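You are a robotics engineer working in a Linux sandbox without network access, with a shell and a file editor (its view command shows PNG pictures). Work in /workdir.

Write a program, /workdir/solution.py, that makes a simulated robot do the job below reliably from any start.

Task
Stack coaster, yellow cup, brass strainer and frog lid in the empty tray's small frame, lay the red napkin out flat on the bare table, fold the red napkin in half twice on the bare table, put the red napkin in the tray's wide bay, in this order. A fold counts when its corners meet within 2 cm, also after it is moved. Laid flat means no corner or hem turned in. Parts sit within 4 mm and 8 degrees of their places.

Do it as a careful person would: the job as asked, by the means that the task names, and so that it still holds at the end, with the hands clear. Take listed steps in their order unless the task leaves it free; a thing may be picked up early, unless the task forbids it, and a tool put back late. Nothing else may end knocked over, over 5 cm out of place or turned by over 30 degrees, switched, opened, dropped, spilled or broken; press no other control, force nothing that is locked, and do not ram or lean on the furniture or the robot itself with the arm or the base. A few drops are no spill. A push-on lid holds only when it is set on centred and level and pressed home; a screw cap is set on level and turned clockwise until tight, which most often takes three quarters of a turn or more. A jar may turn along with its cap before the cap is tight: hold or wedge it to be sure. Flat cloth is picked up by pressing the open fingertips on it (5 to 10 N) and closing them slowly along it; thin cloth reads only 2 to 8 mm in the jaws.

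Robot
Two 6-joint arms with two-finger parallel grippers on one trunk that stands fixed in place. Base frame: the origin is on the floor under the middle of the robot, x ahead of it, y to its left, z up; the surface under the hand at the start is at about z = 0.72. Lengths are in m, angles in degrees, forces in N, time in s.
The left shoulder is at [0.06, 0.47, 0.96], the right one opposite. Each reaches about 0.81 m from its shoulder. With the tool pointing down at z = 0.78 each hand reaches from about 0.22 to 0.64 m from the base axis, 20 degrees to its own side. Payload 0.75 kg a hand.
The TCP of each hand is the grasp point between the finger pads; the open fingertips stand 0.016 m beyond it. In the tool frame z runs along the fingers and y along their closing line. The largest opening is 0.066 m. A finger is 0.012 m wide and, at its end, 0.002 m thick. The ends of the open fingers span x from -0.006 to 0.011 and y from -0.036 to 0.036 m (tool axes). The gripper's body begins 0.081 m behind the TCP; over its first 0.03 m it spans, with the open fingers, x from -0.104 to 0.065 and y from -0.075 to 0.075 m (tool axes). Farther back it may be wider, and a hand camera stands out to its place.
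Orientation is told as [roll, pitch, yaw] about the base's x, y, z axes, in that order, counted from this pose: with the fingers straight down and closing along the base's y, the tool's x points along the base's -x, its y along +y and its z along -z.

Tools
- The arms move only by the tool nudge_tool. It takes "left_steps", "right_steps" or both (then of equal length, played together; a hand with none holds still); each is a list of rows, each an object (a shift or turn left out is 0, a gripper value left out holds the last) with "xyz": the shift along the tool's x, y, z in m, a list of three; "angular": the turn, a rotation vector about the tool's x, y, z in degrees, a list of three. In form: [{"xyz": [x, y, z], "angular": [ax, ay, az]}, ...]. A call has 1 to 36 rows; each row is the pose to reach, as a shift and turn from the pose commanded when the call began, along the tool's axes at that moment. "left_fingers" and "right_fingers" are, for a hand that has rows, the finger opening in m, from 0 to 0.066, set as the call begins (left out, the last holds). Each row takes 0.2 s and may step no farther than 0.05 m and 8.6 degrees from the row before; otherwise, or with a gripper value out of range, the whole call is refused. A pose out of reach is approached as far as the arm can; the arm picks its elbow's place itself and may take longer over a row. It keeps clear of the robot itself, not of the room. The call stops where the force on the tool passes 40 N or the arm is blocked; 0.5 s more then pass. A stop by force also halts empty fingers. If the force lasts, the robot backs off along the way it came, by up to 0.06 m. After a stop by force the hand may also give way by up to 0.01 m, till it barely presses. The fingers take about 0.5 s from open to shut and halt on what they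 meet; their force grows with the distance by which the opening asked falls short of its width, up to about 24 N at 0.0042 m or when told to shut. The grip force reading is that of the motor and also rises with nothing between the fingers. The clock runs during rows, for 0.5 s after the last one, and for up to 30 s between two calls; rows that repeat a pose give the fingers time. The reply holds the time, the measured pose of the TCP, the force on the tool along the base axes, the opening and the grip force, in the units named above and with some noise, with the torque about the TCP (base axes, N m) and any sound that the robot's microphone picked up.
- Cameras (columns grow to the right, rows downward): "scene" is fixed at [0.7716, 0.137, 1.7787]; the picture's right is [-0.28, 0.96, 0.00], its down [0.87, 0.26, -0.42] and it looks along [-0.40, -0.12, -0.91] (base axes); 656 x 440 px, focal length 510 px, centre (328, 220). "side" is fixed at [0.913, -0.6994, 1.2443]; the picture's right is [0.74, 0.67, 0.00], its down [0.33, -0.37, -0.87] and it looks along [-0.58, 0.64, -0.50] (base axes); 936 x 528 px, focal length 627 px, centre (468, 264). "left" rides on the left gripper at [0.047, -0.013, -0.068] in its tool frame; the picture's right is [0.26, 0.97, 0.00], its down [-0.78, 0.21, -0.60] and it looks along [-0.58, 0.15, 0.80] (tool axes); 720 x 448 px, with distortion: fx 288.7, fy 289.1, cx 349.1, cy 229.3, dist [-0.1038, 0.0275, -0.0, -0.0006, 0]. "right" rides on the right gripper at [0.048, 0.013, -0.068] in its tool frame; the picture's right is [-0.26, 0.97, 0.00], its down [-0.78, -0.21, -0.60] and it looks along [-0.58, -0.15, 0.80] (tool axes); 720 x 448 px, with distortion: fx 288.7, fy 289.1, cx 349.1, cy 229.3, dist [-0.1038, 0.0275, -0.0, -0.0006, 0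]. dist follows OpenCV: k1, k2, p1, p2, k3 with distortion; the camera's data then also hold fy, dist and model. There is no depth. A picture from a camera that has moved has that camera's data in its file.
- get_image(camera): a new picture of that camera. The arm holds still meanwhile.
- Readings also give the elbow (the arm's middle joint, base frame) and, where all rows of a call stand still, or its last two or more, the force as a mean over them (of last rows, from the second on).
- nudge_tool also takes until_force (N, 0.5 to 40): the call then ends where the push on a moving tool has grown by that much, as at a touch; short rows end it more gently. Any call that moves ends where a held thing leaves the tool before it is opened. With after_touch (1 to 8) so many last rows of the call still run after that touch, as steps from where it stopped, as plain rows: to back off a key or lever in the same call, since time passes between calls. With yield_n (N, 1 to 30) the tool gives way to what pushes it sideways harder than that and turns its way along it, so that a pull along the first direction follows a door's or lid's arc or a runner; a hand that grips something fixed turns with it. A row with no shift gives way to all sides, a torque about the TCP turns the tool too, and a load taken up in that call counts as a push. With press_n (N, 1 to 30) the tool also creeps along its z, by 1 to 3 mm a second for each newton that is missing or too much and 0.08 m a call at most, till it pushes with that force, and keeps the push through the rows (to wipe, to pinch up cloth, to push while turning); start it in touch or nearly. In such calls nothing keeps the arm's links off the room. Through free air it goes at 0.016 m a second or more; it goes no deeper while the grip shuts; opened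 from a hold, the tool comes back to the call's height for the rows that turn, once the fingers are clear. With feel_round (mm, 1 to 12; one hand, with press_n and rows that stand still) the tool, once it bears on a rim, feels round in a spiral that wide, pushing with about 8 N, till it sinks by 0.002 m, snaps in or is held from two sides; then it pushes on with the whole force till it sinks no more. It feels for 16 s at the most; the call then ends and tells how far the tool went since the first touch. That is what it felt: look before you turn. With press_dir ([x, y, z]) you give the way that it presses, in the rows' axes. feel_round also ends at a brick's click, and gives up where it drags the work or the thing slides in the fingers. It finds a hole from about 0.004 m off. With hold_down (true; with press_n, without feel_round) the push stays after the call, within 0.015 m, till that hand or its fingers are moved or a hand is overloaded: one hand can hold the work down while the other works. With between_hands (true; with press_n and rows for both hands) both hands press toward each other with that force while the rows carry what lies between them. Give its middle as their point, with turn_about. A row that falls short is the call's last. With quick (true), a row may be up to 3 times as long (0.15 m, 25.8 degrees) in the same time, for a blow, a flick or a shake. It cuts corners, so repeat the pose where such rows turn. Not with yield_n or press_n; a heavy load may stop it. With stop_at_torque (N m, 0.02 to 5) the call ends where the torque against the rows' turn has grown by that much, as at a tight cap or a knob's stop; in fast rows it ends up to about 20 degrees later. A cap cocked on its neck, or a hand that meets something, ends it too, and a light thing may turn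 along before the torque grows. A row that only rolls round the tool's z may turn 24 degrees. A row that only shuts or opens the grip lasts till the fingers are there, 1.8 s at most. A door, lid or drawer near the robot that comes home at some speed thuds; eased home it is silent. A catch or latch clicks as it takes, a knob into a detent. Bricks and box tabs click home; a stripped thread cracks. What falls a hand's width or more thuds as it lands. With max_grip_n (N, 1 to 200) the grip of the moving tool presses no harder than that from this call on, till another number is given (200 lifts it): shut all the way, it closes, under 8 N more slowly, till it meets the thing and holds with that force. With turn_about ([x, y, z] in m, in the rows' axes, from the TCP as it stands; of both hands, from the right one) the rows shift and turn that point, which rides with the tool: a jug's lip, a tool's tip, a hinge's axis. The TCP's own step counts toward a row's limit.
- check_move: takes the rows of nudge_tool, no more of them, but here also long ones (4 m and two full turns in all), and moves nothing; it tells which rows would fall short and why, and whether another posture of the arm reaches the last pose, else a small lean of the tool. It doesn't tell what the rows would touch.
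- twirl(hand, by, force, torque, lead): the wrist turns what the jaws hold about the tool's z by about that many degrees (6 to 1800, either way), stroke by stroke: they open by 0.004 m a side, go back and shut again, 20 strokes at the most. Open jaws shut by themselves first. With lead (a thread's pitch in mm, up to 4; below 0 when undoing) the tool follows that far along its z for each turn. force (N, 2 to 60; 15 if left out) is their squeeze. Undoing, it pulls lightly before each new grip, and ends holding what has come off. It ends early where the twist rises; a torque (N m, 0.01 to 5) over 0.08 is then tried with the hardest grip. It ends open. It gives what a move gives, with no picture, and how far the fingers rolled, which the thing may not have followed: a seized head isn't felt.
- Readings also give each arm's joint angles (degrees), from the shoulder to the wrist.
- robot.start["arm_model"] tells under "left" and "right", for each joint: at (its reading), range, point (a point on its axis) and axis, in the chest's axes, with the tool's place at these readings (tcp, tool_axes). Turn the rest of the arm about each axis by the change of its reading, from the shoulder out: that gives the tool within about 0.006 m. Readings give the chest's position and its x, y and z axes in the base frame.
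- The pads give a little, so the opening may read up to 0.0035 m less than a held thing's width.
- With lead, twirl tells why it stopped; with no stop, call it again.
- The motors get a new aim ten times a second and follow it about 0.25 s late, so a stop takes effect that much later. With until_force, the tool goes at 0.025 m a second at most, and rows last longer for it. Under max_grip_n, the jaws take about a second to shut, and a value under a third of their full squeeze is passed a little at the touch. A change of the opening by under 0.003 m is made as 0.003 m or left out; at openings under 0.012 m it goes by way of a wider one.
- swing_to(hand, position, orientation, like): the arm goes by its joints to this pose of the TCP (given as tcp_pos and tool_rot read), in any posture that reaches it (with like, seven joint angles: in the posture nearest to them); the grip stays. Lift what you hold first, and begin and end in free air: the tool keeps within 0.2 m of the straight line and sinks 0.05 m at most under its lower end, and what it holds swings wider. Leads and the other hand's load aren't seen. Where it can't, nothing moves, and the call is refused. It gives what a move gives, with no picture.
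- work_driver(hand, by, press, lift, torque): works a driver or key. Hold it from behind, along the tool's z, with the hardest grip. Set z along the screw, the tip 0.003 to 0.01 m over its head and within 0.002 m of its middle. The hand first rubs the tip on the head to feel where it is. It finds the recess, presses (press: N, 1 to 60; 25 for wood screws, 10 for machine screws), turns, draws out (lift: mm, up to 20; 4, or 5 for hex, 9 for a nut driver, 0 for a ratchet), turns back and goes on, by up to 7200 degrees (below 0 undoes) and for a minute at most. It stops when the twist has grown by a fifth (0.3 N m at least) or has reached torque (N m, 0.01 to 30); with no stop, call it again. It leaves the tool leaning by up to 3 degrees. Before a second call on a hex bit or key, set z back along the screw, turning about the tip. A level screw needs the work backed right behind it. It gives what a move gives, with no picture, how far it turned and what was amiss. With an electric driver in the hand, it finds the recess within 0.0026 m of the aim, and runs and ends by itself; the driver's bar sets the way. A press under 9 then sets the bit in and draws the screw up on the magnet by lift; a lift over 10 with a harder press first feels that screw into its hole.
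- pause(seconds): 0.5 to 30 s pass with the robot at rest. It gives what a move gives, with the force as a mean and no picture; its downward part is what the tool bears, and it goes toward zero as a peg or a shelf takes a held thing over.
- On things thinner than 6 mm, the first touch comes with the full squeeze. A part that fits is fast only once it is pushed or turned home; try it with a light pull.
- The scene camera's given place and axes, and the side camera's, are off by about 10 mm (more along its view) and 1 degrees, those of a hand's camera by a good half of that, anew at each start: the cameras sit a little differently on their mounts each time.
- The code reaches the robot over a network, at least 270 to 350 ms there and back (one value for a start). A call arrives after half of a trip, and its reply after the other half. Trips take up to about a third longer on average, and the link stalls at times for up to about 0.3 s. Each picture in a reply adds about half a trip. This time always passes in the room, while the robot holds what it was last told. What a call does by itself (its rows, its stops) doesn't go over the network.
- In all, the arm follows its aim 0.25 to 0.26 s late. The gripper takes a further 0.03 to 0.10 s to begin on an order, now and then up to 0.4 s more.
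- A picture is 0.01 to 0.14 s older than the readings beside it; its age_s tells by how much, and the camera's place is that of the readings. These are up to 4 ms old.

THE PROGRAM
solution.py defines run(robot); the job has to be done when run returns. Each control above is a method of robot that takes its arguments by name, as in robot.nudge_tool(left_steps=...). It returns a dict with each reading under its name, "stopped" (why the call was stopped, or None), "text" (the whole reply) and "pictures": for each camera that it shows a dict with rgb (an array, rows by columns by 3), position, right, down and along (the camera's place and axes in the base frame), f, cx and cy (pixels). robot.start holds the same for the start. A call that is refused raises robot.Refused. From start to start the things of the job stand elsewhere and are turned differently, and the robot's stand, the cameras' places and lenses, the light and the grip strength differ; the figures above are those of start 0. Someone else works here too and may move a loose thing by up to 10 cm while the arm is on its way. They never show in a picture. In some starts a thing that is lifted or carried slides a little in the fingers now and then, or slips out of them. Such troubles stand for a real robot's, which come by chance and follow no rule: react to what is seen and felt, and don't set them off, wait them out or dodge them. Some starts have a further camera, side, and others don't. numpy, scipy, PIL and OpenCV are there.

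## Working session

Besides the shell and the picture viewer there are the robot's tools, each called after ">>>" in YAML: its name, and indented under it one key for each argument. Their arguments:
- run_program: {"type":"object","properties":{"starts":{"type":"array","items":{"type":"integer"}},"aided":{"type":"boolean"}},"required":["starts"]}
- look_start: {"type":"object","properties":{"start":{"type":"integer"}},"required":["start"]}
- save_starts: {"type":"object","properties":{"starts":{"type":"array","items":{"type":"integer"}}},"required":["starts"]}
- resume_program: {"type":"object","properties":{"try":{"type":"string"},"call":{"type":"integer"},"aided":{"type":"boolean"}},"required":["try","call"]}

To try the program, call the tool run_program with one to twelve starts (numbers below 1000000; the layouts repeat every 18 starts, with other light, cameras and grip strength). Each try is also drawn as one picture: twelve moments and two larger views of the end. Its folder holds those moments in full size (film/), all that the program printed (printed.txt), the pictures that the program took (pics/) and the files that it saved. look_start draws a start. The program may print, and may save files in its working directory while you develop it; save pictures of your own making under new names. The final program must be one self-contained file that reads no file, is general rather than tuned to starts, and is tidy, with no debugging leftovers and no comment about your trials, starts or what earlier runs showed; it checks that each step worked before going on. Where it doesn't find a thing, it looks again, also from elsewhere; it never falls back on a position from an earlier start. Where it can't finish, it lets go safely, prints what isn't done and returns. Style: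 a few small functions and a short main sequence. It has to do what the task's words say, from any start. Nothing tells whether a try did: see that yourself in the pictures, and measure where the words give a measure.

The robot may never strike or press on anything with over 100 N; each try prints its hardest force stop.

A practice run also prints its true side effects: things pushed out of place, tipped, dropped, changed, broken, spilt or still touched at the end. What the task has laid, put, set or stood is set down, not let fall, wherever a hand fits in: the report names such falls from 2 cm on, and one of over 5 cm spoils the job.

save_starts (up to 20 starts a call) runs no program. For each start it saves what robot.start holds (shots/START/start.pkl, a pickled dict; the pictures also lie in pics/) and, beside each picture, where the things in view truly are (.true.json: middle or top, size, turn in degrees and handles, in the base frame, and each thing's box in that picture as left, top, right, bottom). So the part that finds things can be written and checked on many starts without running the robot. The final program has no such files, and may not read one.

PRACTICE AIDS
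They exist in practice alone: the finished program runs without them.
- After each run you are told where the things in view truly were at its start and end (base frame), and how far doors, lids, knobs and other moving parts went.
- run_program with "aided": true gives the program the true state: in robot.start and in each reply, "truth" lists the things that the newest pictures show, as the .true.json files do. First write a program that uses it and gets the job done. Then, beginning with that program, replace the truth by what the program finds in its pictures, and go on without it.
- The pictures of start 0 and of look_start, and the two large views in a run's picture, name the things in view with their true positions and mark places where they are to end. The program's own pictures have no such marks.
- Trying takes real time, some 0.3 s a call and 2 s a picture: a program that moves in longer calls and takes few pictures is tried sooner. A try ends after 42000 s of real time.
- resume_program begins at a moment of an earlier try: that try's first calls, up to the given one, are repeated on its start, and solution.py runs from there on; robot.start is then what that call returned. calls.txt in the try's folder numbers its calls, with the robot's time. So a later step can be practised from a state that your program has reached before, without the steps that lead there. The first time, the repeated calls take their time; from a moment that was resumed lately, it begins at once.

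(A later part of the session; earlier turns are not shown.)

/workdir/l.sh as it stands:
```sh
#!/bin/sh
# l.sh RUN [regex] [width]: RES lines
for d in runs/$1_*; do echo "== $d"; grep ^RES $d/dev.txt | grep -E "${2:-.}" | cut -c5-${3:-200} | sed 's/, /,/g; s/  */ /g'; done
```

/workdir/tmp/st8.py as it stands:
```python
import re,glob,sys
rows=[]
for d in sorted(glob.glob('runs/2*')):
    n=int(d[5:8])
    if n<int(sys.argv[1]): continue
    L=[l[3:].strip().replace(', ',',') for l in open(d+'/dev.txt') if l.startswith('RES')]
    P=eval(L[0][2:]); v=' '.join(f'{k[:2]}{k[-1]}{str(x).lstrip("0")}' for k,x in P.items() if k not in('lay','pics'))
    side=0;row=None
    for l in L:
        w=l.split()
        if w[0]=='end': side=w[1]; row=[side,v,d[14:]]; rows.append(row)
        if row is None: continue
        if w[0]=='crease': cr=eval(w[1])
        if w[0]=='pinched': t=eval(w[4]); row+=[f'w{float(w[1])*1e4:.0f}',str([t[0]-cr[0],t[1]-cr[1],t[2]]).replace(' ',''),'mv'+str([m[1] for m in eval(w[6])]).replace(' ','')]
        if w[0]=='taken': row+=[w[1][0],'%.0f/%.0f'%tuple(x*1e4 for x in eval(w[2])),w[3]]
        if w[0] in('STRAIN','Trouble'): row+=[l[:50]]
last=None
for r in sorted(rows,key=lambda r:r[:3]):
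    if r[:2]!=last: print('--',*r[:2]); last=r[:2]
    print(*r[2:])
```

```bash
cd /workdir; cat src/h_fold.py src/h_turn.py src/i_main.py
```

```text
# ---------------------------------------------------------------- the first fold
# The hands pinch both ends of the napkin's middle line and lift it by them. Then they draw it toward the robot
# and down, so that the two hanging halves come to lie on each other.
P = {}

RIDGE = (0.001, 20, 6, 3)    # how readily hands yield that hold this line
HEMS = ([0, 3], [1, 2])      # near and far corner of the left and the right hem
# Stations of the draw: distance from its end, height, and tilt of the hands.
DRAW = [(.215, .15, 10), (.21, .128, 10), (.16, .105, 12), (.11, .083, 17), (.055, .055, 25), (0, .02, 35)]


def radial(arm, point, line):
    """The heading along a line that points away from the arm's shoulder."""
    outward = heading(point - arm.shoulder)
    return outward + wrap(line - outward, 180)


def hem_axes(corners, hem):
    """The directions along a hem, and out of the cloth there."""
    near, far = corners[hem]
    along = unit(far - near)
    return along, np.cross(along, UP) * np.sign(np.cross(along, UP) @ (near - corners.mean(0)))


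def hem_ends(outlines, corners, hem):
    """Both ends of a hem, each in the outline for its corner; None where hidden."""
    along, out = hem_axes(corners, hem)
    return [outlines[k].farthest(corners[k], way * along + .3 * out) for k, way in zip(hem, (-1, 1))]


def corner_outlines(rig, corners, hems):
    """The napkin's outline at both ends of each hand's hem, as that hand sees it from above."""
    outlines, line = {}, heading(corners[0] - corners[1])
    for ends in zip(*hems.values()):
        rig.travel({arm: aimed(at_height(corners[k], 0), radial(arm, corners.mean(0), line), 0, .09)
                    for arm, k in zip(hems, ends)}, over=.07, grip=.06)
        for arm, k in zip(hems, ends):
            outlines[k] = Outline(rig.look(arm), .6 * corners[k] + .4 * corners.mean(0), .14)
    return outlines


def hem_middle(whole, outlines, corners, hem):
    """The point that is to be pinched on a hem; None if the hem is not where it was."""
    (along, out), ends = hem_axes(corners, hem), hem_ends(outlines, corners, hem)
    if any(end is None for end in ends):
        return None
    quarter = max(norm(ends[1] - ends[0]), .26) / 4
    middle = ends[1] - along * (quarter + .069) if hem == HEMS[0] else ends[0] + along * (quarter + .0675)
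    rim = np.vstack([whole.rim] + [outlines[k].rim[outlines[k].real] for k in hem]) - middle
    rim = rim[(np.abs(rim @ along) < .03) & (np.abs(rim @ out) < .035)]
    if len(rim) < 30:
        return None
    return at_height(middle + out * (np.median(rim @ out) - .014), .002)


def line_grips(rig, points, width):
    """Both hands' poses on two points: in reach, clear of each other and leaning inward a little."""
    leans, line = np.arange(-50, 51, 5), heading(points[0] - points[1])
    picks = np.indices((len(leans), len(leans))).reshape(2, -1)
    poses = {arm: np.array([tilted(edge_pose(point, radial(arm, np.mean(points, 0), line), lean), line - 90, P.get('bias', .8)) for lean in leans])[pick]
             for arm, point, pick in zip(rig.arms, points, picks)}
    strain = rig.room.strain(poses, dict.fromkeys(poses, width + .008), rig.arms).max(1)
    best = np.argmin(((np.abs(leans) - 15) ** 2 + 30 * (leans < 0) + 500 * (np.abs(leans) < 15))[picks].sum(0) / 1e6 + strain)
    DBG('grips', leans[picks[:, best]], strain[best], points)
    return {arm: poses[arm][best] for arm in poses} if strain[best] < Room.MARGIN else None


def bear_down(rig, shifts, grip=None, force=8):
    """Presses the hands on the table while their fingertips swing along it, about the point where the arm gives."""
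    swings = {arm: np.r_[shift[:2], 0, np.cross(shift, UP) / .28] for arm, shift in shifts.items()}
    down = -unit(sum(arm.pose[2, :3] for arm in shifts))
    rig.send({arm: [arm.row(nudged(arm.sent, swing * share)) for share in (.5, 1, 1)] for arm, swing in swings.items()},
             grip, {"press_n": force, "press_dir": down.tolist()})


def ease_off(rig, arms):
    """Raises pressed hands until their fingertips just leave the table."""
    pressed = now(arms)
    for _ in range(8):
        if low := {arm: pose for arm, pose in pressed.items() if arm.tip[2] < pose[2, 3] + .0007}:
            rig.move(lifted(low, .0025))
    DBG('eased', pressed)


def land(rig, arm, goal):
    """Presses the open fingertips on the cloth, again and again until they are centred on the goal."""
    aim, inward = goal, unit((arm.shoulder - goal[:3, 3]) * [1, 1, 0])
    for attempt in range(3):
        for height in (.05, .03)[not attempt:]:
            rig.move(lifted({arm: aim}, height))
        rig.move({arm: aim}, speed=0.04, free=False)
        bear_down(rig, {arm: inward * .0056})
        miss = (arm.tip - goal[:3, 3]) * [1, 1, 0]
        DBG('land', arm, goal)
        if abs(miss @ goal[:3, 1]) < .002 and norm(miss) < .0045:
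            break
        aim = shifted(aim, -.55 * miss)


def pinch_line(rig, goals, width):
    """Shuts both hands on the cloth, so that one straight ridge rises between them."""
    rig.travel(lifted(goals, .04), over=.06, give=RIDGE, grip=width, max_grip_n=200)
    DBG('before', goals, width)
    for arm in sorted(goals, key=lambda arm: goals[arm][0, 3]):
        land(rig, arm, goals[arm])
    DBG('stage', goals, width)
    for share in P.get('grips', (.75, .5)):
        shifts = {arm: goal[:3, 1] * ((goal[:3, 3] - arm.tip) @ goal[:3, 1]) * .8 for arm, goal in goals.items()}
        bear_down(rig, shifts, share * width)
        DBG('stage', goals, width)
    ease_off(rig, goals)
    rig.stay(goals, grip=0)


def pinch_middle(rig):
    """Pinches the napkin's middle line, anew if it slips, and pulls it taut.

    Returns the poses of the hands as if they held it so on the table, or None.
    """
    for width in (.033, .036, .039):
        whole = overview(rig)
        corners = whole.corners()
        outlines = corner_outlines(rig, corners, dict(zip(rig.arms, HEMS)))
        points = [hem_middle(whole, outlines, corners, hem) for hem in HEMS]
        if any(point is None for point in points) or not (goals := line_grips(rig, points, width)):
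            continue
        line = points[0] - points[1]
        pull = unit(line) * np.clip(.26 - norm(line), .01, .03) / 2
        held = {arm: shifted(goals[arm], pull * side) for arm, side in zip(rig.arms, (1, -1))}
        pinch_line(rig, goals, width)
        for wider, (arm, hem, point) in product((.003, .006, .003), zip(rig.arms, HEMS, points)):
            if not has_cloth(arm):
                moved = hem_middle(whole, corner_outlines(rig, corners, {arm: hem}), corners, hem)
                if moved is not None:
                    pinch_line(rig, {arm: shifted(goals[arm], moved - point)}, width + wider)
        if has_cloth(*rig.arms):
            rig.steer(lifted(now(rig.arms), .015), lifted(held, .03), give=RIDGE, speed=0.06)
            DBG('trial')
            if has_cloth(*rig.arms):
                return held
            rig.steer(lifted(goals, .002), give=RIDGE, speed=0.05, free=False)
        bear_down(rig, {arm: 0 * UP for arm in rig.arms}, width)
        let_go(rig, rig.arms, width)
    return None


def carried(held, place, yaw, tilt):
    """The hands that hold a line, moved so that it lies at a place across a heading, and tilted toward that."""
    left, right = (pose[:3, 3] for pose in held.values())
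    motion = level(place, yaw) @ np.linalg.inv(level(at_height((left + right) / 2, 0), heading(left - right) - 90))
    return {arm: tilted(motion @ pose, yaw, tilt) for arm, pose in held.items()}


def draw_stations(held, end):
    return [carried(held, end + [ahead, 0, height], 0, tilt) for ahead, height, tilt in DRAW]


def draw_ends(rig):
    """Points where the draw can end, each with a cost: best with a gap to the dish, and in reach of the left hand."""
    x = max(rig.room.edge + .016, .305)
    low, high = lane(rig.room, x, SIDE / 2 + .012)
    ends = [at_height([x + ahead, aside], 0)
            for aside in np.linspace(max(low, -.1), max(min(high, .12), low), 13) for ahead in (0, .012, .025)]
    return [(abs(end[1] - max(.045, low + .07)) + abs(end[0] - .33) + 4 * max(norm((end - rig.left.shoulder)[:2]) - .55, 0), end)
            for end in ends]


def easiest_end(rig, held):
    """The end of the draw for which the hands have to turn aside least."""
    def cost(option):
        stations = fill(draw_stations(held, option[1]), 0.04, 12)
        eased, strain = rig.ease(stations, RIDGE)
        twist = max(norm(gap(planned[arm], poses[arm])[1][::2]) for planned, poses in zip(stations, eased) for arm in held)
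        return option[0] + 15 * strain + .2 * twist

    return min(draw_ends(rig), key=cost)[1]


def draw_down(rig, held):
    """Lifts the pinched line, draws the napkin down toward the robot and lets go."""
    line = rig.left.tip - rig.right.tip
    (ahead, height, tilt), yaw, end = DRAW[0], wrap(heading(line) - 90), easiest_end(rig, held)
    first, last = at_height(rig.right.tip + line / 2, height), end + [ahead, 0, height]
    rig.steer(lifted(held, height - .005), give=RIDGE, speed=0.08)
    rig.steer(*[carried(held, first + (last - first) * share ** 2, yaw * (1 - share), tilt * share)
                for share in (.25, .5, .75, 1)], give=RIDGE, speed=0.1)
    DBG('hang')
    rig.steer(*draw_stations(held, end)[1:], give=RIDGE, speed=0.06)
    DBG('down', end)
    rig.stay(rig.arms, grip=.025)
    rig.steer({arm: shifted(arm.pose, [-.012, 0, .03]) for arm in rig.arms}, speed=0.05)
    rig.steer(lifted(now(rig.arms), .05), give=FREE)


def fold_once(rig):
    """Folds the flat napkin in half. True if it then lies as a neat strip."""
    held = pinch_middle(rig)
    if not held:
        return False
    draw_down(rig, held)
    return overview(rig).fills(.283, .143, .018)


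# ---------------------------------------------------------------- the second fold, and stowing
# One hand lifts an end of the folded napkin a little by its crease. The other one passes a finger under the raised
# hem and along it to the open corner. So it takes all layers there by their faces, flat and in line.

# Stations of that finger: shares of its depth and of the hem, height and share of its roll; and height of the crease.
SLIDE = [(-.9, 1, .03, 1, .05), (-.3, 1, .014, 1, .05), (.95, 1, .004, 1, .05), (1, 1, .028, 1, .05), (1, .45, .02, .5, .04), (1, 0, .014, 0, .025)]


class End:
    """The right (side 1) or left end of the folded napkin. Its axes run into the cloth, to the crease and up."""

    def __init__(self, corner, yaw, side, opposite=None):
        self.corner, self.yaw, self.side, self.opposite = at_height(corner, 0), yaw, side, opposite
        self.axes = np.array([toward(yaw), toward(yaw + 90 * side), UP])

    def at(self, *offset):
        return self.corner + np.array(offset) @ self.axes

    def sight(self, view):
        """Puts the open corner where a picture shows it. False if it does not."""
        corner = Outline(view, self.corner, .08, .006).squared(self.corner, -self.axes[:2])
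        DBG('sight', self, corner)
        self.corner = self.corner if corner is None else corner
        return corner is not None

    def crease_hand(self, tip, share):
        """The hand that holds the crease, after a share of the turn."""
        return tilted(hand_pose(tip, self.yaw + 190 + 135 * share), self.yaw - 125, 32)

    def corner_hand(self, tip, tilt, lean, roll=0):
        """The hand that holds the open corner, tilted into the cloth, leaning and rolled away from the crease."""
        return tilted(hand_pose(tip, self.yaw - (90 + roll) * self.side, lean), self.yaw, tilt)


def standing(pose, width, point):
    """The tilted hand, opened to a width, with the middle of its lower fingertip just over a point."""
    edge = apply(pose, [[x, -np.sign(pose[2, 1]) * (width / 2 + .002), 0] for x in (-.006, .011)])
    return shifted(pose, point - np.r_[edge.mean(0)[:2], edge[:, 2].min()])


def pinch_crease(rig, arm, end, guess, along, tilt):
    """Pins the layers near the crease's end with one fingertip, and rolls the crease up against it with the other."""
    width = .036
    rig.travel({arm: viewpoint(rig, arm, guess, end.yaw + 180, 20, .09)}, grip=width, max_grip_n=200)
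    crease = Outline(rig.look(arm), guess, .07, .006).squared(guess, end.axes[:2] * [[-1], [1]])
    if crease is None:
        return False
    DBG('crease', end, crease)

    def hand(lean, short):
        pose = tilted(hand_pose(crease, end.yaw + 180, lean), end.yaw - 90 * end.side, tilt)
        return standing(pose, width, crease + [along + short, P.get('edge', .012), .002] @ end.axes)

    goal = cheapest(rig, arm, [(abs(lean - 20) + 1500 * short, hand(lean, short))
                               for lean in range(5, 56, 5) for short in np.arange(0, .041, .005)], width)
    end.short = max((goal[:3, 3] - crease) @ end.axes[0] - along, 0)
    rig.steer({arm: shifted(goal, UP * .03)})
    rig.lower({arm: goal}, hover=.012, within=.003)
    for grip in np.linspace(width, .009, 4):
        behind = (arm.tip - goal[:3, 3]) @ end.axes[1] + P.get('follow', .3) * (width - grip) / 2
        bear_down(rig, {arm: -end.axes[1] * behind * (grip < width)}, grip, P.get('fm', 5))
        DBG('closing', arm)
    ease_off(rig, [arm])
    rig.stay([arm], grip=0)
    DBG('pinched', end, arm)
    return has_cloth(arm)


def take_corner(rig, arm, lifter, end, bite):
    """Raises the pinched crease, slides a finger in under it and on to the open corner, and shuts the hand there."""
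    def raised(height):
        return {lifter: shifted(pinch, [0, -height ** 2 / .22, height] @ end.axes)}

    inset, slit = (.024, P.get('slit', .006)) if end.side > 0 else (.03, P.get('slit3', .03))

    def slide(tilt, lean, back, roll):
        run = (lifter.tip - end.corner) @ end.axes[1] - inset - .005
        return [{arm: standing(end.corner_hand(end.corner, tilt, lean - back * rolled, roll * rolled), OPEN if into < 1 else slit,
                               end.at(into * bite, inset + run * share, height))} | raised(crease)
                for into, share, height, rolled, crease in SLIDE]

    pinch = tilted(lifter.pose, end.yaw - 90 * end.side, max(30 - np.degrees(abs(lifter.pose[2, 1])), 0))
    rig.steer(raised(.03), raised(.05), speed=0.05)
    if not (end.sight(rig.look(arm)) and has_cloth(lifter)):
        rig.steer(raised(.015), speed=0.05)
        return False
    way = min((slide(*angles) for angles in product((57, 53, 49, 45), (10, -5), (0, 12, 24), (0, 15, 30))),
              key=lambda way: max(rig.strain(way), .002))
    for part, grip in ((way[:2], None), (way[2:3], None), ([{arm: way[3][arm]}], slit), (way[4:], None)):
        rig.steer(*part, give=(.001, 5, 10, 10), speed=0.05, grip=grip)
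        DBG('slide', end, arm)
    end.bite, end.span = end.axes @ (arm.tip - end.corner), max((pinch[:3, 3] - arm.tip) @ end.axes[1], .095)
    end.ear = bite + .006
    rig.stay([arm], grip=0)
    return has_cloth(arm, lifter)


def slip_off(rig, arm):
    """Opens the hand a little and draws it back along its fingers."""
    rig.stay([arm], grip=.024)
    rig.steer({arm: arm.pose @ frame(position=-UP * .065)}, give=FREE, speed=0.06)


def take_end(rig, side, along, bite, tilt, thickness):
    """Takes an end of the folded napkin in both hands, anew while layers are missing. Returns the end, or None."""
    lifter, taker = rig.arms[::side]
    for least in (thickness, thickness, 0, 0):
        corners = overview(rig).corners()
        crease, corner, opposite = corners[[1, 2, 3] if side > 0 else [0, 3, 2]]
        end = End(corner, heading(side * np.array([1, -1, -1, 1]) @ corners), side, opposite)
        DBG('end', end)
        rig.travel({taker: end.corner_hand(end.at(-.03, -.01, .085), 30, 0)}, grip=OPEN, max_grip_n=200)
        taken = pinch_crease(rig, lifter, end, crease, along, tilt) and take_corner(rig, taker, lifter, end, bite)
        DBG('taken', end, taken)
        if taken and taker.width > least:
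            return end
        tilt = np.clip(tilt + (2 if has_cloth(lifter) else -3), 4, 13)
        for arm in (taker, lifter):
            slip_off(rig, arm)
    return None


def turn_over(rig, end):
    """Draws the strip along by its held end, turns that over like a page and lays it on the other end.

    How high the end is lifted sets the length of the upper half.
    """
    def hands(angle, radius):
        ray, share = [-np.cos(np.radians(angle)), 0, np.sin(np.radians(angle))] @ far.axes, angle / 180
        tip = far.at(-SIDE / 2, end.bite[1] - P.get('out', .002) * share, .004) + ray * radius
        return {rig.left: far.crease_hand(tip + far.axes[1] * (end.span - .002 - .002 * share) + ray * ((end.ear - .008) * share - end.short), share),
                rig.right: far.corner_hand(tip, 60 - 50 * share, 10)}

    def swing(*stations):
        rig.steer(*[hands(*station) for station in stations], give=(.002, 15, 20, 15), speed=0.06)
        view, lower = rig.look(rig.right), End(far.corner, -90, -1)
        view.clear[:, :int(view.project(rig.right.tip)[0]) + 10] = 0
        lower.sight(view)
        far.corner = lower.corner
        DBG('far', far)

    x, y, _ = end.opposite
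    clear = DISH.place[1] + .085 * np.abs(toward(DISH.yaw)).sum()
    far, lift, reach = End([x, min(max(clear + SIDE / 2 + .01, (x - .42) / 2), y)], 90, 1), SIDE / 2 - end.ear - P.get('lift', .0105), SIDE / 2 - end.ear - P.get('reach', .007)
    first = hands(25, .09)
    ahead = far.axes[0] * max(rig.right.tip[1] - first[rig.right][1, 3] - .04, 0)
    rig.steer({arm: shifted(first[arm], ahead) for arm in rig.arms}, give=(.002, 15, 20, 15), speed=0.06, free=False)
    swing((25, .09), (60, .08))
    swing((90, lift), (120, lift - .005))
    swing((145, reach), (165, reach))
    rig.steer(hands(P.get('last', 174), reach), give=(.002, 15, 20, 15), speed=0.04, free=False)
    DBG('far', far)
    smooth_off(rig, rig.arms, far.axes[0] * (end.ear + P.get('wipe', .04)))


def smooth_off(rig, arms, way):
    """Lets go of corners that stand up between the fingers, and wipes them down along a way."""
    rig.stay(arms, grip=P.get('op', .026))
    DBG('off', arms[-1])
    rig.steer(*[{arm: shifted(arm.pose, way * share + UP * rise) for arm in arms} for share, rise in P.get('arc', ((1, 0),))],
              give=(.002, 15, 20, 15), speed=0.04)
    DBG('off', arms[-1])
    rig.steer(lifted(now(arms), .07), give=FREE)


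def fold_again(rig):
    """Folds the strip in half."""
    end = take_end(rig, 1, P.get('along2', .025), P.get('bite2', .037), P.get('tilt2', 7.5), 0)
    if not end:
        return False
    turn_over(rig, end)
    return overview(rig).fills(.145, .14, .018)


def fold_napkin(rig):
    """Lays the napkin out and folds it twice; begins anew if a fold does not come out."""
    for attempt in range(P.get('tries', 3)):
        lay_out(rig)
        if fold_once(rig) and fold_again(rig):
            return
        let_go(rig, rig.arms)
    raise Trouble("the corners do not meet")


# Stations of the hand that lays the folded napkin down: x, y and height from its middle, lean and tilt.
STAND = [(-.005, -.07, .19, 30, 0), (-.005, -.074, .15, 30, 5), (.012, -.055, .122, 20, 15), (.02, -.012, .095, 13, 28),
         (.024, .018, .058, 12, 38), (.032, .028, .03, 12, 40), (.044, .032, .02, 12, 40)]


def make_room(rig):
    """Draws the folded napkin away from the stack, if a hand would not fit between them."""
    corners = overview(rig).corners()
    by = corners[[0, 3], 1].mean() - TRAY.place[1] + .3
    if by > .015:
        tow(rig, corners[1:3].mean(0) + [0, .035, 0], toward(-90) * by)


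def stow(rig):
    """Lifts the folded napkin by its open corner, stands it on its fold in the tray's wide bay and lays it down."""
    def hand(place, x, y, height, lean, tilt):
        return {rig.left: place @ tilted(hand_pose([x, y, height], 0, lean), -90, tilt)}

    make_room(rig)
    end = take_end(rig, -1, P.get('along3', .045), P.get('bite3', .05), P.get('tilt3', 11), .00205)
    if not end:
        raise Trouble("cannot pick up the folded napkin")
    slip_off(rig, rig.right)
    park(rig, [rig.right])
    here, bay = level(end.at(.07, .07, 0), end.yaw + 90), TRAY.pose @ frame(position=[0, .044, .006])
    rig.steer(*[hand(here, *station) for station in ((.04, .03, .07, 15, 32), (.01, .02, .13, 25, 15), (-.02, .03, .19, 30, 0))], speed=0.08)
    DBG('carry', 'up')
    rig.travel(hand(bay, 0, -.02, .28, 30, 0), over=.29, give=HELD, speed=0.12)
    for way in (STAND[:2], STAND[2:4], STAND[4:]):
        rig.steer(*[hand(bay, *station) for station in way], give=(.002, 15, 20, 15), speed=0.07)
        DBG('carry', 'lay')
    slip_off(rig, rig.left)
    DBG('off', rig.left)
    if not overview(rig).fills(.145, .14, .03):
        raise Trouble("the napkin has come unfolded")


def DBG(*a):
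    pass


# ---------------------------------------------------------------- the job

def withdraw(rig):
    """Sets down whatever the hands still hold, and takes them clear."""
    for arm in rig.arms:
        if .0006 < arm.width < .059:
            floor = rig.room.top_near(arm.tip, .03) + .003
            rig.move({arm: shifted(arm.pose, UP * min(0, floor - arm.tip[2]))}, speed=0.04, free=False, until_force=10)
            rig.stay([arm], grip=OPEN)
            rig.move(lifted(now([arm]), .06), speed=0.06)
    park(rig)


def run(robot):
    rig = Rig(robot)
    steps = {"find the things": survey,
             **{f"stack the {part.name}": partial(stack, part=part) for part in PARTS},
             "lay out and fold the napkin": fold_napkin,
             "put the napkin in the tray": stow}
    try:
        for name in list(steps):
            steps[name](rig)
            del steps[name]
    except Trouble as trouble:
        print(f"Not done: {'; '.join(steps)}. Reason: {trouble}.")
        with suppress(Trouble):
            withdraw(rig)
```

```bash
cd /workdir; ./l.sh 227 'P |Trouble|Error' 200; python3 tmp/st8.py 227 | tail -40; tail -5 runs/227_start317/printed.txt | cut -c1-300
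```

```text
== runs/227_start307
P {'lay': 6,'pics': 0,'arc': ((1,-0.001),)}
== runs/227_start309
P {'lay': 6,'pics': 0,'arc': ((1,-0.001),)}
Trouble the napkin has come unfolded
== runs/227_start311
P {'lay': 6,'pics': 0,'arc': ((1,-0.001),)}
== runs/227_start312
P {'lay': 6,'pics': 0,'arc': ((1,-0.001),)}
== runs/227_start315
P {'lay': 6,'pics': 0,'arc': ((0.3,0.011),(0.75,0),(1,-0.002))}
Trouble the napkin has come unfolded
== runs/227_start316
P {'lay': 6,'pics': 0,'arc': ((0.3,0.011),(0.75,0),(1,-0.002))}
== runs/227_start317
P {'lay': 6,'pics': 0,'arc': ((0.3,0.011),(0.75,0),(1,-0.002))}
Trouble the strainer does not sit in its place
== runs/227_start318
P {'lay': 6,'pics': 0,'arc': ((1,-0.001),)}
== runs/227_start319
P {'lay': 6,'pics': 0,'arc': ((1,-0.001),)}
== runs/227_start320
P {'lay': 6,'pics': 0,'arc': ((0.3,0.011),(0.75,0),(1,-0.002))}
== runs/227_start321
P {'lay': 6,'pics': 0,'arc': ((0.3,0.011),(0.75,0),(1,-0.002))}
== runs/227_start323
P {'lay': 6,'pics': 0,'arc': ((0.3,0.011),(0.75,0),(1,-0.002))}
-- -1 arc((0.3, 0.011), (0.75, 0), (1, -0.002))
315 w17 [45,-13,13] mv[0,0,-3,0] T 13/17 [[-22,59,-14],[-34,57,-15],[12,2,29],[-8,-28,46]]
315 w17 [41,-12,21] mv[0,-1,1,0] T 19/17 [[-23,57,-17],[-35,55,-18],[23,-9,25],[-3,-35,47]]
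315 w17 [43,-13,21] mv[0,0,0,0] T 15/17 [[-26,57,-18],[-38,55,-18],[33,-12,26],[-4,-30,45]] Trouble the napkin has come unfolded
316 w22 [41,-13,9] mv[-1,0,4,0] T 16/22 [[-20,44,-18],[-24,44,-26],[-21,0,-39],[12,-16,52]]
316 w47 [44,-14,3] mv[-4,-4,6,12] T 29/22 [[-29,2,-8],[-29,-5,-15],[-10,0,-33],[9,-6,-47]]
320 w24 [38,-14,5] mv[0,0,0,3] T 24/24 [[-29,3,-26],[-30,4,-36],[-27,4,-40],[-25,-5,-39]]
321 w24 [37,-15,7] mv[-2,-3,-4,-1] T 27/24 [[-32,3,-15],[-34,0,-24],[-29,0,-31],[-29,-1,-25]]
323 w25 [39,-13,6] mv[-1,-1,0,2] T 25/25 [[-33,7,-23],[-36,-1,-37],[-33,-3,-35],[-33,-8,-27]]
-- -1 arc((1, -0.001),)
307 w20 [41,-11,3] mv[2,3,1,7] T 27/20 [[-27,5,-15],[-32,1,-25],[-43,-2,-10],[-47,-6,-11]]
309 w19 [41,-12,7] mv[-1,-2,3,8] T 20/19 [[-24,-2,-35],[-30,-8,-42],[0,-23,41],[-13,-28,58]]
309 w58 [40,-11,9] mv[2,1,11,5] T 22/30 [[-40,8,-24],[-44,2,-33],[2,-21,43],[-8,-28,57]] Trouble the napkin has come unfolded
311 w23 [36,-13,7] mv[0,-1,-2,3] T 26/23 [[-30,3,-16],[-32,0,-25],[-28,3,-38],[-27,-1,-37]]
312 w29 [36,-15,9] mv[8,8,7,13] T 26/26 [[-29,0,-26],[-38,-3,-27],[-31,-3,-28],[-39,-9,-13]]
318 w22 [37,-15,6] mv[-1,0,0,7] T 25/22 [[-30,3,-34],[-33,3,-43],[-26,-9,-37],[-29,-10,-30]]
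319 w24 [40,-13,5] mv[0,0,-1,6] T 26/24 [[-34,6,-26],[-34,4,-36],[-31,3,-39],[-30,2,-36]]
-- 1 arc((0.3, 0.011), (0.75, 0), (1, -0.002))
315 w19 [50,-12,8] mv[5,-6] T 17/21 [[-27,5,-7],[-33,-10,-44]]
316 w18 [30,-12,11] mv[0,-1] T 18/20 [[-29,8,-25],[-27,-7,-33]]
320 w18 [20,-13,10] mv[1,-3] T 18/18 [[-23,7,-33],[-25,-4,-37]]
321 w19 [18,-14,7] mv[-2,-4] T 19/19 [[-22,6,-36],[-24,1,-41]]
323 w18 [15,-11,9] mv[-1,-4] T 18/18 [[-29,3,-31],[-31,-2,-33]]
-- 1 arc((1, -0.001),)
307 w20 [23,-13,13] mv[6,0] T 20/20 [[-20,-1,-27],[-20,-5,-36]]
309 w23 [17,-14,6] mv[5,-1] T 23/19 [[-20,7,-27],[-31,-12,-31]]
311 w20 [15,-13,10] mv[-3,-4] T 17/17 [[-23,7,-40],[-24,1,-47]]
312 w19 [17,-14,14] mv[1,0] T 19/19 [[-27,0,-40],[-31,-8,-33]]
318 w22 [22,-12,2] mv[9,10] T 22/19 [[-24,-4,-13],[-19,-10,-22]] STRAIN 5.8 ['hd45 t32>-9','hd16 t52>37']
319 w19 [20,-14,9] mv[-1,-4] T 19/18 [[-23,9,-41],[-26,0,-46]]
```

```bash
cd /workdir; cat src/f_cloth.py src/g_lay.py
```

```text
# ---------------------------------------------------------------- seeing and gripping the napkin

SIDE = 0.268                 # length of a hem as it lies
HOLD = 0.121                 # half the distance between two hands that hold a hem by its corners
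SWEEP = 0.057                # finger opening with which a corner is swept up
CREEP = 0.0035               # how far pressed fingertips slide away from the shoulder

Corner = namedtuple("Corner", "tip inward angle")


class Outline:
    """The napkin's outline in a square area of a picture, taken to lie at a height over the table."""

    def __init__(self, view, middle, half, height=0.003):
        cell = max(0.0007, half / 280)
        points = grid(middle[:2] - half, middle[:2] + half, cell, height)
        tints, seen = view.from_above(points)
        red = ndimage.binary_opening(seen & (tints[..., 0] - tints[..., 1] > (.2 if isinstance(view.mount, Arm) else .4)))
        hidden = cv2.morphologyEx(red.astype(np.uint8), cv2.MORPH_CLOSE, np.ones((61, 61))) * ~seen
        rims = cv2.findContours(red | hidden, cv2.RETR_EXTERNAL, cv2.CHAIN_APPROX_NONE)[0]
        rim = max(rims, key=cv2.contourArea, default=np.zeros((1, 1, 2), np.int32))
        column, row = rim[:, 0].T
        run = np.r_[0, np.cumsum(norm(np.diff(points[row, column], axis=0)))]
        even = np.searchsorted(run, np.arange(0, run[-1] + 1e-6, 0.001)).clip(0, len(run) - 1)
        self.rim = points[row, column][even]
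        self.real = ndimage.binary_erosion(seen, iterations=4)[row, column][even]
        self.area = cv2.contourArea(rim) * cell ** 2
        self.middle = points[cv2.fillPoly(np.zeros(red.shape, np.uint8), [rim], 1) > 0].mean(0)

    def tips(self, span=22, widest=125):
        """Its corners anticlockwise, as judged over span mm of the rim."""
        back, ahead = (unit(np.roll(self.rim, step, 0) - self.rim) for step in (span, -span))
        sharp = np.where(np.cross(ahead, back)[:, 2] > 0, dot(back, ahead), -1) + 1e-9 * np.arange(len(back))
        peaks = (sharp == ndimage.maximum_filter1d(sharp, 2 * span, mode="wrap")) & (sharp > np.cos(np.radians(widest)))
        found = []
        for index in np.flatnonzero(peaks & ndimage.minimum_filter1d(self.real, span, mode="wrap")):
            near, inward = np.take(self.rim, index + np.arange(-6, 7), 0, mode="wrap"), back[index] + ahead[index]
            found.append(Corner(near[np.argmin(near @ inward)], heading(inward), np.degrees(np.arccos(sharp[index]))))
        return found

    def tip_near(self, point, within, **options):
        """The corner that is nearest to a point, or None."""
        near = [corner for corner in self.tips(**options) if norm((corner.tip - point)[:2]) < within]
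        return min(near, key=lambda corner: norm((corner.tip - point)[:2]), default=None)

    def farthest(self, corner, way):
        """The point of the rim near a corner that lies farthest along a way; None if that is out of sight."""
        near = norm((self.rim - corner)[:, :2]) < .045
        index = np.argmax(self.rim @ way + near)
        return self.rim[index] if near[index] and self.real[index] else None

    def squared(self, corner, ways):
        """Where the two outermost edges near a corner would meet, given the ways out across them; None if hidden."""
        tip = self.farthest(corner, ways.sum(0))
        if tip is None:
            return None
        beyond = (self.rim[self.real & (norm(self.rim - tip) < .03)] - tip) @ ways.T
        return at_height(tip + beyond.max(0) @ ways, 0)

    def fills(self, length, width, slack):
        """Whether it is about a rectangle of this size."""
        size = sorted(cv2.minAreaRect(self.rim[:, :2].astype(np.float32))[1])
        return np.allclose(size, [width, length], atol=slack) and self.area > (.92 - 6 * slack) * size[0] * size[1]

    def corners(self):
        """Its outermost points near left, near right, far right and far left."""
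        yaw = wrap(cv2.minAreaRect(self.rim[:, :2].astype(np.float32))[2], 90)
        return np.array([self.rim[np.argmax(self.rim @ toward(yaw + 135 + 90 * k))] for k in range(4)])


def overview(rig, height=0.003):
    """The napkin's outline in the scene picture."""
    return Outline(look_over(rig), np.array([rig.room.edge + .2, TRAY.place[1] - .3]), 0.5, height)


def pinch_pose(tip, inward, bite, yaw, lean):
    """The fingertips on the table either side of a corner, reaching in from its tip as far as the bite."""
    pose = hand_pose([0, 0, 0], yaw, lean)
    end = apply(pose, np.outer(np.linspace(-.006, .011, 18), [1, 0, 0]))
    low = end[:, 2].min()
    return shifted(pose, at_height(tip + toward(inward) * (bite - max(end[end[:, 2] < low + .003] @ toward(inward))), -low))


def stance(rig, arm, tip, inward):
    """What the hand's easiest pinch of a corner costs, and its pose."""
    bite, best = (P.get('bl', .025), P.get('cl', 35)) if arm is rig.left else (P.get('br', .0185), 10)
    options = np.array(list(product(range(-30, 31, 5), range(-20, 51, 5))))
    poses = np.array([pinch_pose(tip, inward, bite, inward + turn_, lean) for turn_, lean in options])
    over = rig.room.arm_strain(arm, poses, SWEEP)[1].max(1)
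    brink = poses[:, 0, 3] - np.abs(poses[:, 0, 1]) * SWEEP / 2 < rig.room.edge
    costs = np.abs(options - [0, best]) @ [2, 1] + 3000 * np.maximum(over + .003, 0) + NO_WAY * (brink | (over > .005))
    return costs.min(), poses[costs.argmin()]


def cheapest(rig, arm, options, width):
    """Of these poses, each with a cost, the best one that the arm can take."""
    over = rig.room.arm_strain(arm, np.array([pose for _, pose in options]), width)[1].max(1)
    return options[np.argmin([cost for cost, _ in options] + 1e4 * np.maximum(over + .008, 0))][1]


def has_cloth(*arms):
    return all(.0006 < arm.width < .012 for arm in arms)


def viewpoint(rig, arm, point, yaw, lean, away):
    """A pose in reach, at about this heading and lean, from which the hand sees a point on the table."""
    return cheapest(rig, arm, [(abs(aside) + more, aimed(at_height(point, 0), yaw + aside, lean + more, away))
                               for aside in range(-40, 41, 10) for more in range(0, 46, 5)], OPEN)


def close_up(rig, arm, tip, inward):
    """Looks at a corner with the hand, and returns where its tip truly is; None if it is not there."""
    yaw = heading(stance(rig, arm, tip, inward)[1][:3, 1]) - 90
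    for lean, away in ((-5, .08), (15, .12)):
        rig.travel({arm: viewpoint(rig, arm, tip, yaw, lean, away)}, over=.1, grip=SWEEP)
        if corner := Outline(rig.look(arm), tip, .07).tip_near(tip, .03, widest=140):
            return corner
    return None


def sweep(rig, arm, goal):
    """Sets the open fingertips on the table and shuts them on the cloth between them."""
    aim = {arm: shifted(goal, toward(heading(arm.shoulder - goal[:3, 3])) * CREEP)}
    rig.steer(lifted(aim, .03), give=(0.003, 10, 10, 5), grip=SWEEP, max_grip_n=200)
    rig.lower(aim, hover=.014, within=.002)
    rig.press(arm, 6, 3)
    arm.floor = np.clip(arm.tip[2] - goal[2, 3] + .001, -.005, .002)
    DBG('pressed', arm, goal)
    for force in (6, 4, 3):
        if arm.width > .012:
            rig.press(arm, force, 2, grip=0)
    return has_cloth(arm)


def pinch_corner(rig, arm, corner):
    """Takes a corner of a single layer by its tip."""
    found = close_up(rig, arm, corner.tip, corner.inward)
    cost, goal = stance(rig, arm, (found or corner).tip, corner.inward)
    return found and cost < NO_WAY and sweep(rig, arm, goal)


def edge_pose(point, yaw, lean):
    """A hand with the lowest part of its fingertips on a point."""
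    return hand_pose(point, yaw, lean) @ frame(position=[-.0025 - .0085 * np.clip(lean / 8, -1, 1), 0, 0])


def poise(rig, arm, point, width):
    """Brings the fingertips down to a point."""
    goal = {arm: cheapest(rig, arm, [(lean, edge_pose(point, heading(point - arm.shoulder), lean)) for lean in range(0, 46, 5)], width)}
    rig.travel(lifted(goal, .03), over=.09, grip=width)
    rig.move(goal, speed=0.04, free=False)


def stroke_out(rig, start, end):
    """Brushes low over a corner that is turned in, and so turns it out."""
    arm = min(rig.arms, key=lambda arm: norm(end - arm.shoulder))
    poise(rig, arm, at_height(start, .007), .02)
    rig.steer({arm: shifted(arm.pose, at_height(end, .004) - arm.tip)}, give=LEVEL, speed=0.04, free=False)
    DBG('stroked', arm, end)
    rig.steer(lifted(now([arm]), .05), give=FREE)


def tow(rig, point, by, width=.04):
    """Draws the fingertips along the table, and the cloth with them unless it is held."""
    arm = min(rig.arms, key=lambda arm: norm(point + by / 2 - arm.shoulder) + (arm.tip[2] < TABLE + .015))
    poise(rig, arm, at_height(point, .004), width)
    rig.press(arm, 3, 3)
    rig.steer({arm: shifted(arm.pose, by + unit(by) * .01)}, give=LEVEL, speed=0.05, **arm.pressing(3))
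    rig.steer(lifted(now([arm]), .05), give=FREE)


def let_go(rig, arms, width=0.045):
    """Opens and lifts those of the hands that are not wide open."""
    if arms := [arm for arm in arms if arm.width < .063]:
        rig.stay(arms, grip=width)
        rig.steer(lifted(now(arms), .05), give=FREE, speed=0.08)




# ---------------------------------------------------------------- laying the napkin out

def lane(room, x, half):
    """The lowest and highest y along which a thing of this half width can be drawn over bare table toward x."""
    free = [y for y in np.arange(DISH.place[1], TRAY.place[1], .005)
            if room.bare([at_height([x + ahead, y], 0) for ahead in np.arange(0, SIDE, .02)], 0.005)]
    if len(free) * .005 < SIDE:
        raise Trouble("there is no room on the table for the napkin")
    half = min(half, (free[-1] - free[0]) / 2)
    return free[0] + half, free[-1] - half


def lay_site(room):
    """Where the middle of the flat napkin's near hem is to lie."""
    x = max(room.edge + .035, .29)
    return at_height([x, np.clip(0, *lane(room, x, SIDE / 2 + .05))], 0)


def take_wad(rig, arm, wad, yaw):
    """Pinches a wad of the heaped napkin lightly, at about this heading."""
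    goal = cheapest(rig, arm, [(abs(turn_) + lean, hand_pose(wad, yaw + turn_, lean))
                               for turn_ in range(-70, 71, 10) for lean in range(0, 41, 5)], .06)
    rig.travel({arm: shifted(goal, UP * .07)}, grip=.06, max_grip_n=12)
    if rig.room.top_near(wad, 0) > TABLE and not still_there(DISH, rig.look(arm)):
        return False
    rig.lower({arm: goal}, hover=.035, within=.002)
    rig.press(arm, 6, 3)
    rig.press(arm, 6, 1, grip=0)
    return arm.width > .001


def draw_out(rig, heap, site):
    """Draws the heap low out of the dish and round a bend, hand after hand, so that two corners trail flat."""
    yaw = DISH.yaw + 90
    wad = at_height(heap + toward(yaw - 10) * .043, .075)
    bend = at_height([site[0] + .075, min(TRAY.place[1] - .225, DISH.place[1] + .39)], .065)
    way = [(wad, yaw), *zip(np.linspace(wad + toward(yaw) * P.get('knee', .13), bend - [0, .04, 0], 6), np.linspace(yaw, 88, 6)),
           (bend + [.025, -.01, 0], 70), (bend + [.095, 0, -.015], 50)]
    for arm, about in ((rig.right, 0), (rig.left, -180)):
        part = list(takewhile(lambda station: norm((station[0] - arm.shoulder)[:2]) < .7, way))
        if len(part) < 2 or not take_wad(rig, arm, at_height(part[0][0], .008), part[0][1] + about):
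            return
        twist, way = heading(arm.pose[:3, 1]) - 90 - part[0][1], way[len(part) - 1:]
        part.append((at_height(part[-1][0], .015), part[-1][1]))
        rig.steer(*[{arm: hand_pose(tip, yaw + twist, 10)} for tip, yaw in part], speed=0.1, free=False)
        let_go(rig, [arm])
        park(rig)


def lies_open(room, outline):
    """Whether the napkin lies stretched out on the bare table, square to the robot."""
    corners = outline.corners()
    return (outline.fills(.28, .27, .02) and outline.area > .062 and room.bare(.92 * corners + .08 * outline.middle, 0)
            and abs(heading(corners[2:].sum(0) - corners[:2].sum(0))) < 12)


def dog_ear(outline):
    """The fold of a corner of the open napkin that is turned in, and where that corner belongs; or None."""
    corners = outline.corners()
    for corner, ahead, across, behind in (np.roll(corners, step, 0) for step in range(4)):
        place = across + unit(ahead + behind - 2 * across) * .385
        fold = outline.rim[np.argmin(norm(outline.rim - place))]
        if not outline.tip_near(corner, .012, span=16, widest=145 if norm(fold - across) > .338 else 110):
            return fold, place
    return None


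def handy(rig, arm, tip, inward, margin=.012, cost=110):
    """Whether a hand can pinch a corner there."""
    return rig.room.bare([tip], margin) and stance(rig, arm, tip, inward)[0] < cost


def fetch(rig, arm, tip, inward):
    """Draws a corner over the bare table into the reach of the hand that is to pinch it."""
    point, shifts = tip + toward(inward) * .035, [toward(way) * by for way in range(0, 360, 20) for by in np.arange(.04, .21, .02)]
    for shift in sorted(shifts, key=lambda shift: norm(tip + shift - arm.shoulder) + 2 * norm(shift)):
        if handy(rig, arm, tip + shift, inward, .02, 100):
            bare = [place for place in np.linspace(point, point + toward(inward) * .1, 6) if rig.room.bare([place], .025)]
            return bare and tow(rig, bare[0], shift)


def best_pair(rig, outline, tried, slant):
    """A corner for each hand: best both ends of a straight hem, and not at places that have been tried.

    The hem that trailed out of the dish is the one without twists. slant tells how it was last left.
    """
    def cost(pair):
        chord = pair[1].tip - pair[0].tip
        first, last = (np.argmin(norm(outline.rim - corner.tip)) for corner in pair)
        rim = np.roll(outline.rim, -first, 0)[:(last - first) % len(outline.rim) + 1]
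        bulge, askew = np.abs(np.cross(rim - rim[0], unit(chord))).max(), wrap(heading(chord) + 90)
        return (bulge + max(.17 - norm(chord), 0) / 2 + np.interp(askew, [-180, -105, 0, 105, 180], [.3, 0, 0, .005, .3])
                + sum(max(angle - 98, 0) / 600 - .02 * handy(rig, arm, tip, inward) for arm, (tip, inward, angle) in zip(rig.arms, pair))
                + abs(askew - slant) / 700
                + sum(.03 for tips in tried if norm(tips - [corner.tip for corner in pair]).max() < .045))

    pairs = [pair for pair in permutations(outline.tips(widest=140), 2) if norm(pair[0].tip - pair[1].tip) > .1]
    if not pairs:
        raise Trouble("cannot see two corners of the napkin")
    return min(pairs, key=cost)


def straighten(rig, corner):
    """Pulls the hem straight between the right hand and its other corner, and returns that as it then lies."""
    chord, arm = rig.right.tip - corner.tip, rig.right
    if norm(chord) > .23:
        return corner
    way, yaw = heading(chord) + np.clip(wrap(-40 - heading(chord)), -25, 25), heading(arm.pose[:3, 1]) - 90
    rig.steer(lifted(now([arm]), .04), *[
        {arm: hand_pose(at_height(corner.tip + toward(way) * away, height), yaw + share * wrap(way + 135 - yaw), 10)}
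        for away, height, share in ((.205, .1, .6), (.235, .08, 1), (.24, .04, 1))], speed=0.1, free=False)
    corner = Outline(rig.look(), corner.tip, .18).tip_near(corner.tip + toward(way - 90) * .04, .1, widest=125)
    DBG('pulled', corner, way)
    return corner


def spread(rig, site, half):
    """Lifts the napkin by the two held corners, twice half apart, and lays it down from its far hem to the site."""
    def hem(ahead, height, lean=10):
        return {arm: hand_pose(site + [ahead, half * side, height + arm.floor], -45 * side, lean)
                for arm, side in zip(rig.arms, (1, -1))}

    far = min(.345, .675 - site[0])
    rig.steer(lifted(now(rig.arms), .04), speed=0.08)
    rig.steer(hem(.08, .15), hem(.2, .31, 35), hem(far, .30, 55), give=(0.003, 15, 20, 15), free=False)
    rig.steer(hem(far - .005, .245, 55), hem(.205, .21, 35), hem(.125, .16, 20), hem(.055, .08), hem(.012, .025),
              give=(0.002, 15, 20, 15), speed=0.1, free=False)
    rig.steer(hem(.002, .006), speed=0.06, free=False)


def lay_by(rig, pair, site):
    """Lays the napkin out by two corners. False if it did not come to that."""
    DBG('hem', dict(zip(rig.arms, pair)))
    for arm, (tip, inward, _), least in zip(rig.arms, pair, (rig.room.edge + .02, 0)):
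        if not handy(rig, arm, np.maximum(tip, [least, -1, 0]), inward):
            fetch(rig, arm, tip, inward)
            return False
    other = pinch_corner(rig, rig.right, pair[1]) and straighten(rig, pair[0])
    if not (other and has_cloth(rig.right) and pinch_corner(rig, rig.left, other)):
        return False
    sharp = max(other.angle, pair[1].angle) < 110
    spread(rig, site, HOLD if sharp else np.clip(norm(rig.left.tip - rig.right.tip) / 2, .085, HOLD))
    rig.steer({rig.left: shifted(tilted(rig.left.pose, 135, P.get('back', 25)), -UP * .003)}, speed=0.06, free=False)
    DBG('release', rig.left)
    return True


def lay_out(rig):
    """Lays the napkin out flat on the bare table."""
    tried, slant, strokes = [], 0, count()
    for attempt in range(P.get('lay', 14)):
        outline, site = overview(rig), lay_site(rig.room)
        is_open, ear = lies_open(rig.room, outline), dog_ear(outline)
        if is_open and not ear:
            return
        with suppress(Trouble):
            if is_open and next(strokes) % 3 < 2:
                stroke_out(rig, ear[0] - unit(ear[1] - ear[0]) * .055, ear[1])
            elif norm((outline.middle - DISH.place)[:2]) < .12:
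                slant = 60
                draw_out(rig, overview(rig, .02).middle, site)
            else:
                pair = best_pair(rig, outline, tried, slant)
                tried.append(np.array([corner.tip for corner in pair]))
                slant *= not lay_by(rig, pair, site)
        let_go(rig, rig.arms)
    raise Trouble("the napkin does not lie flat")
```

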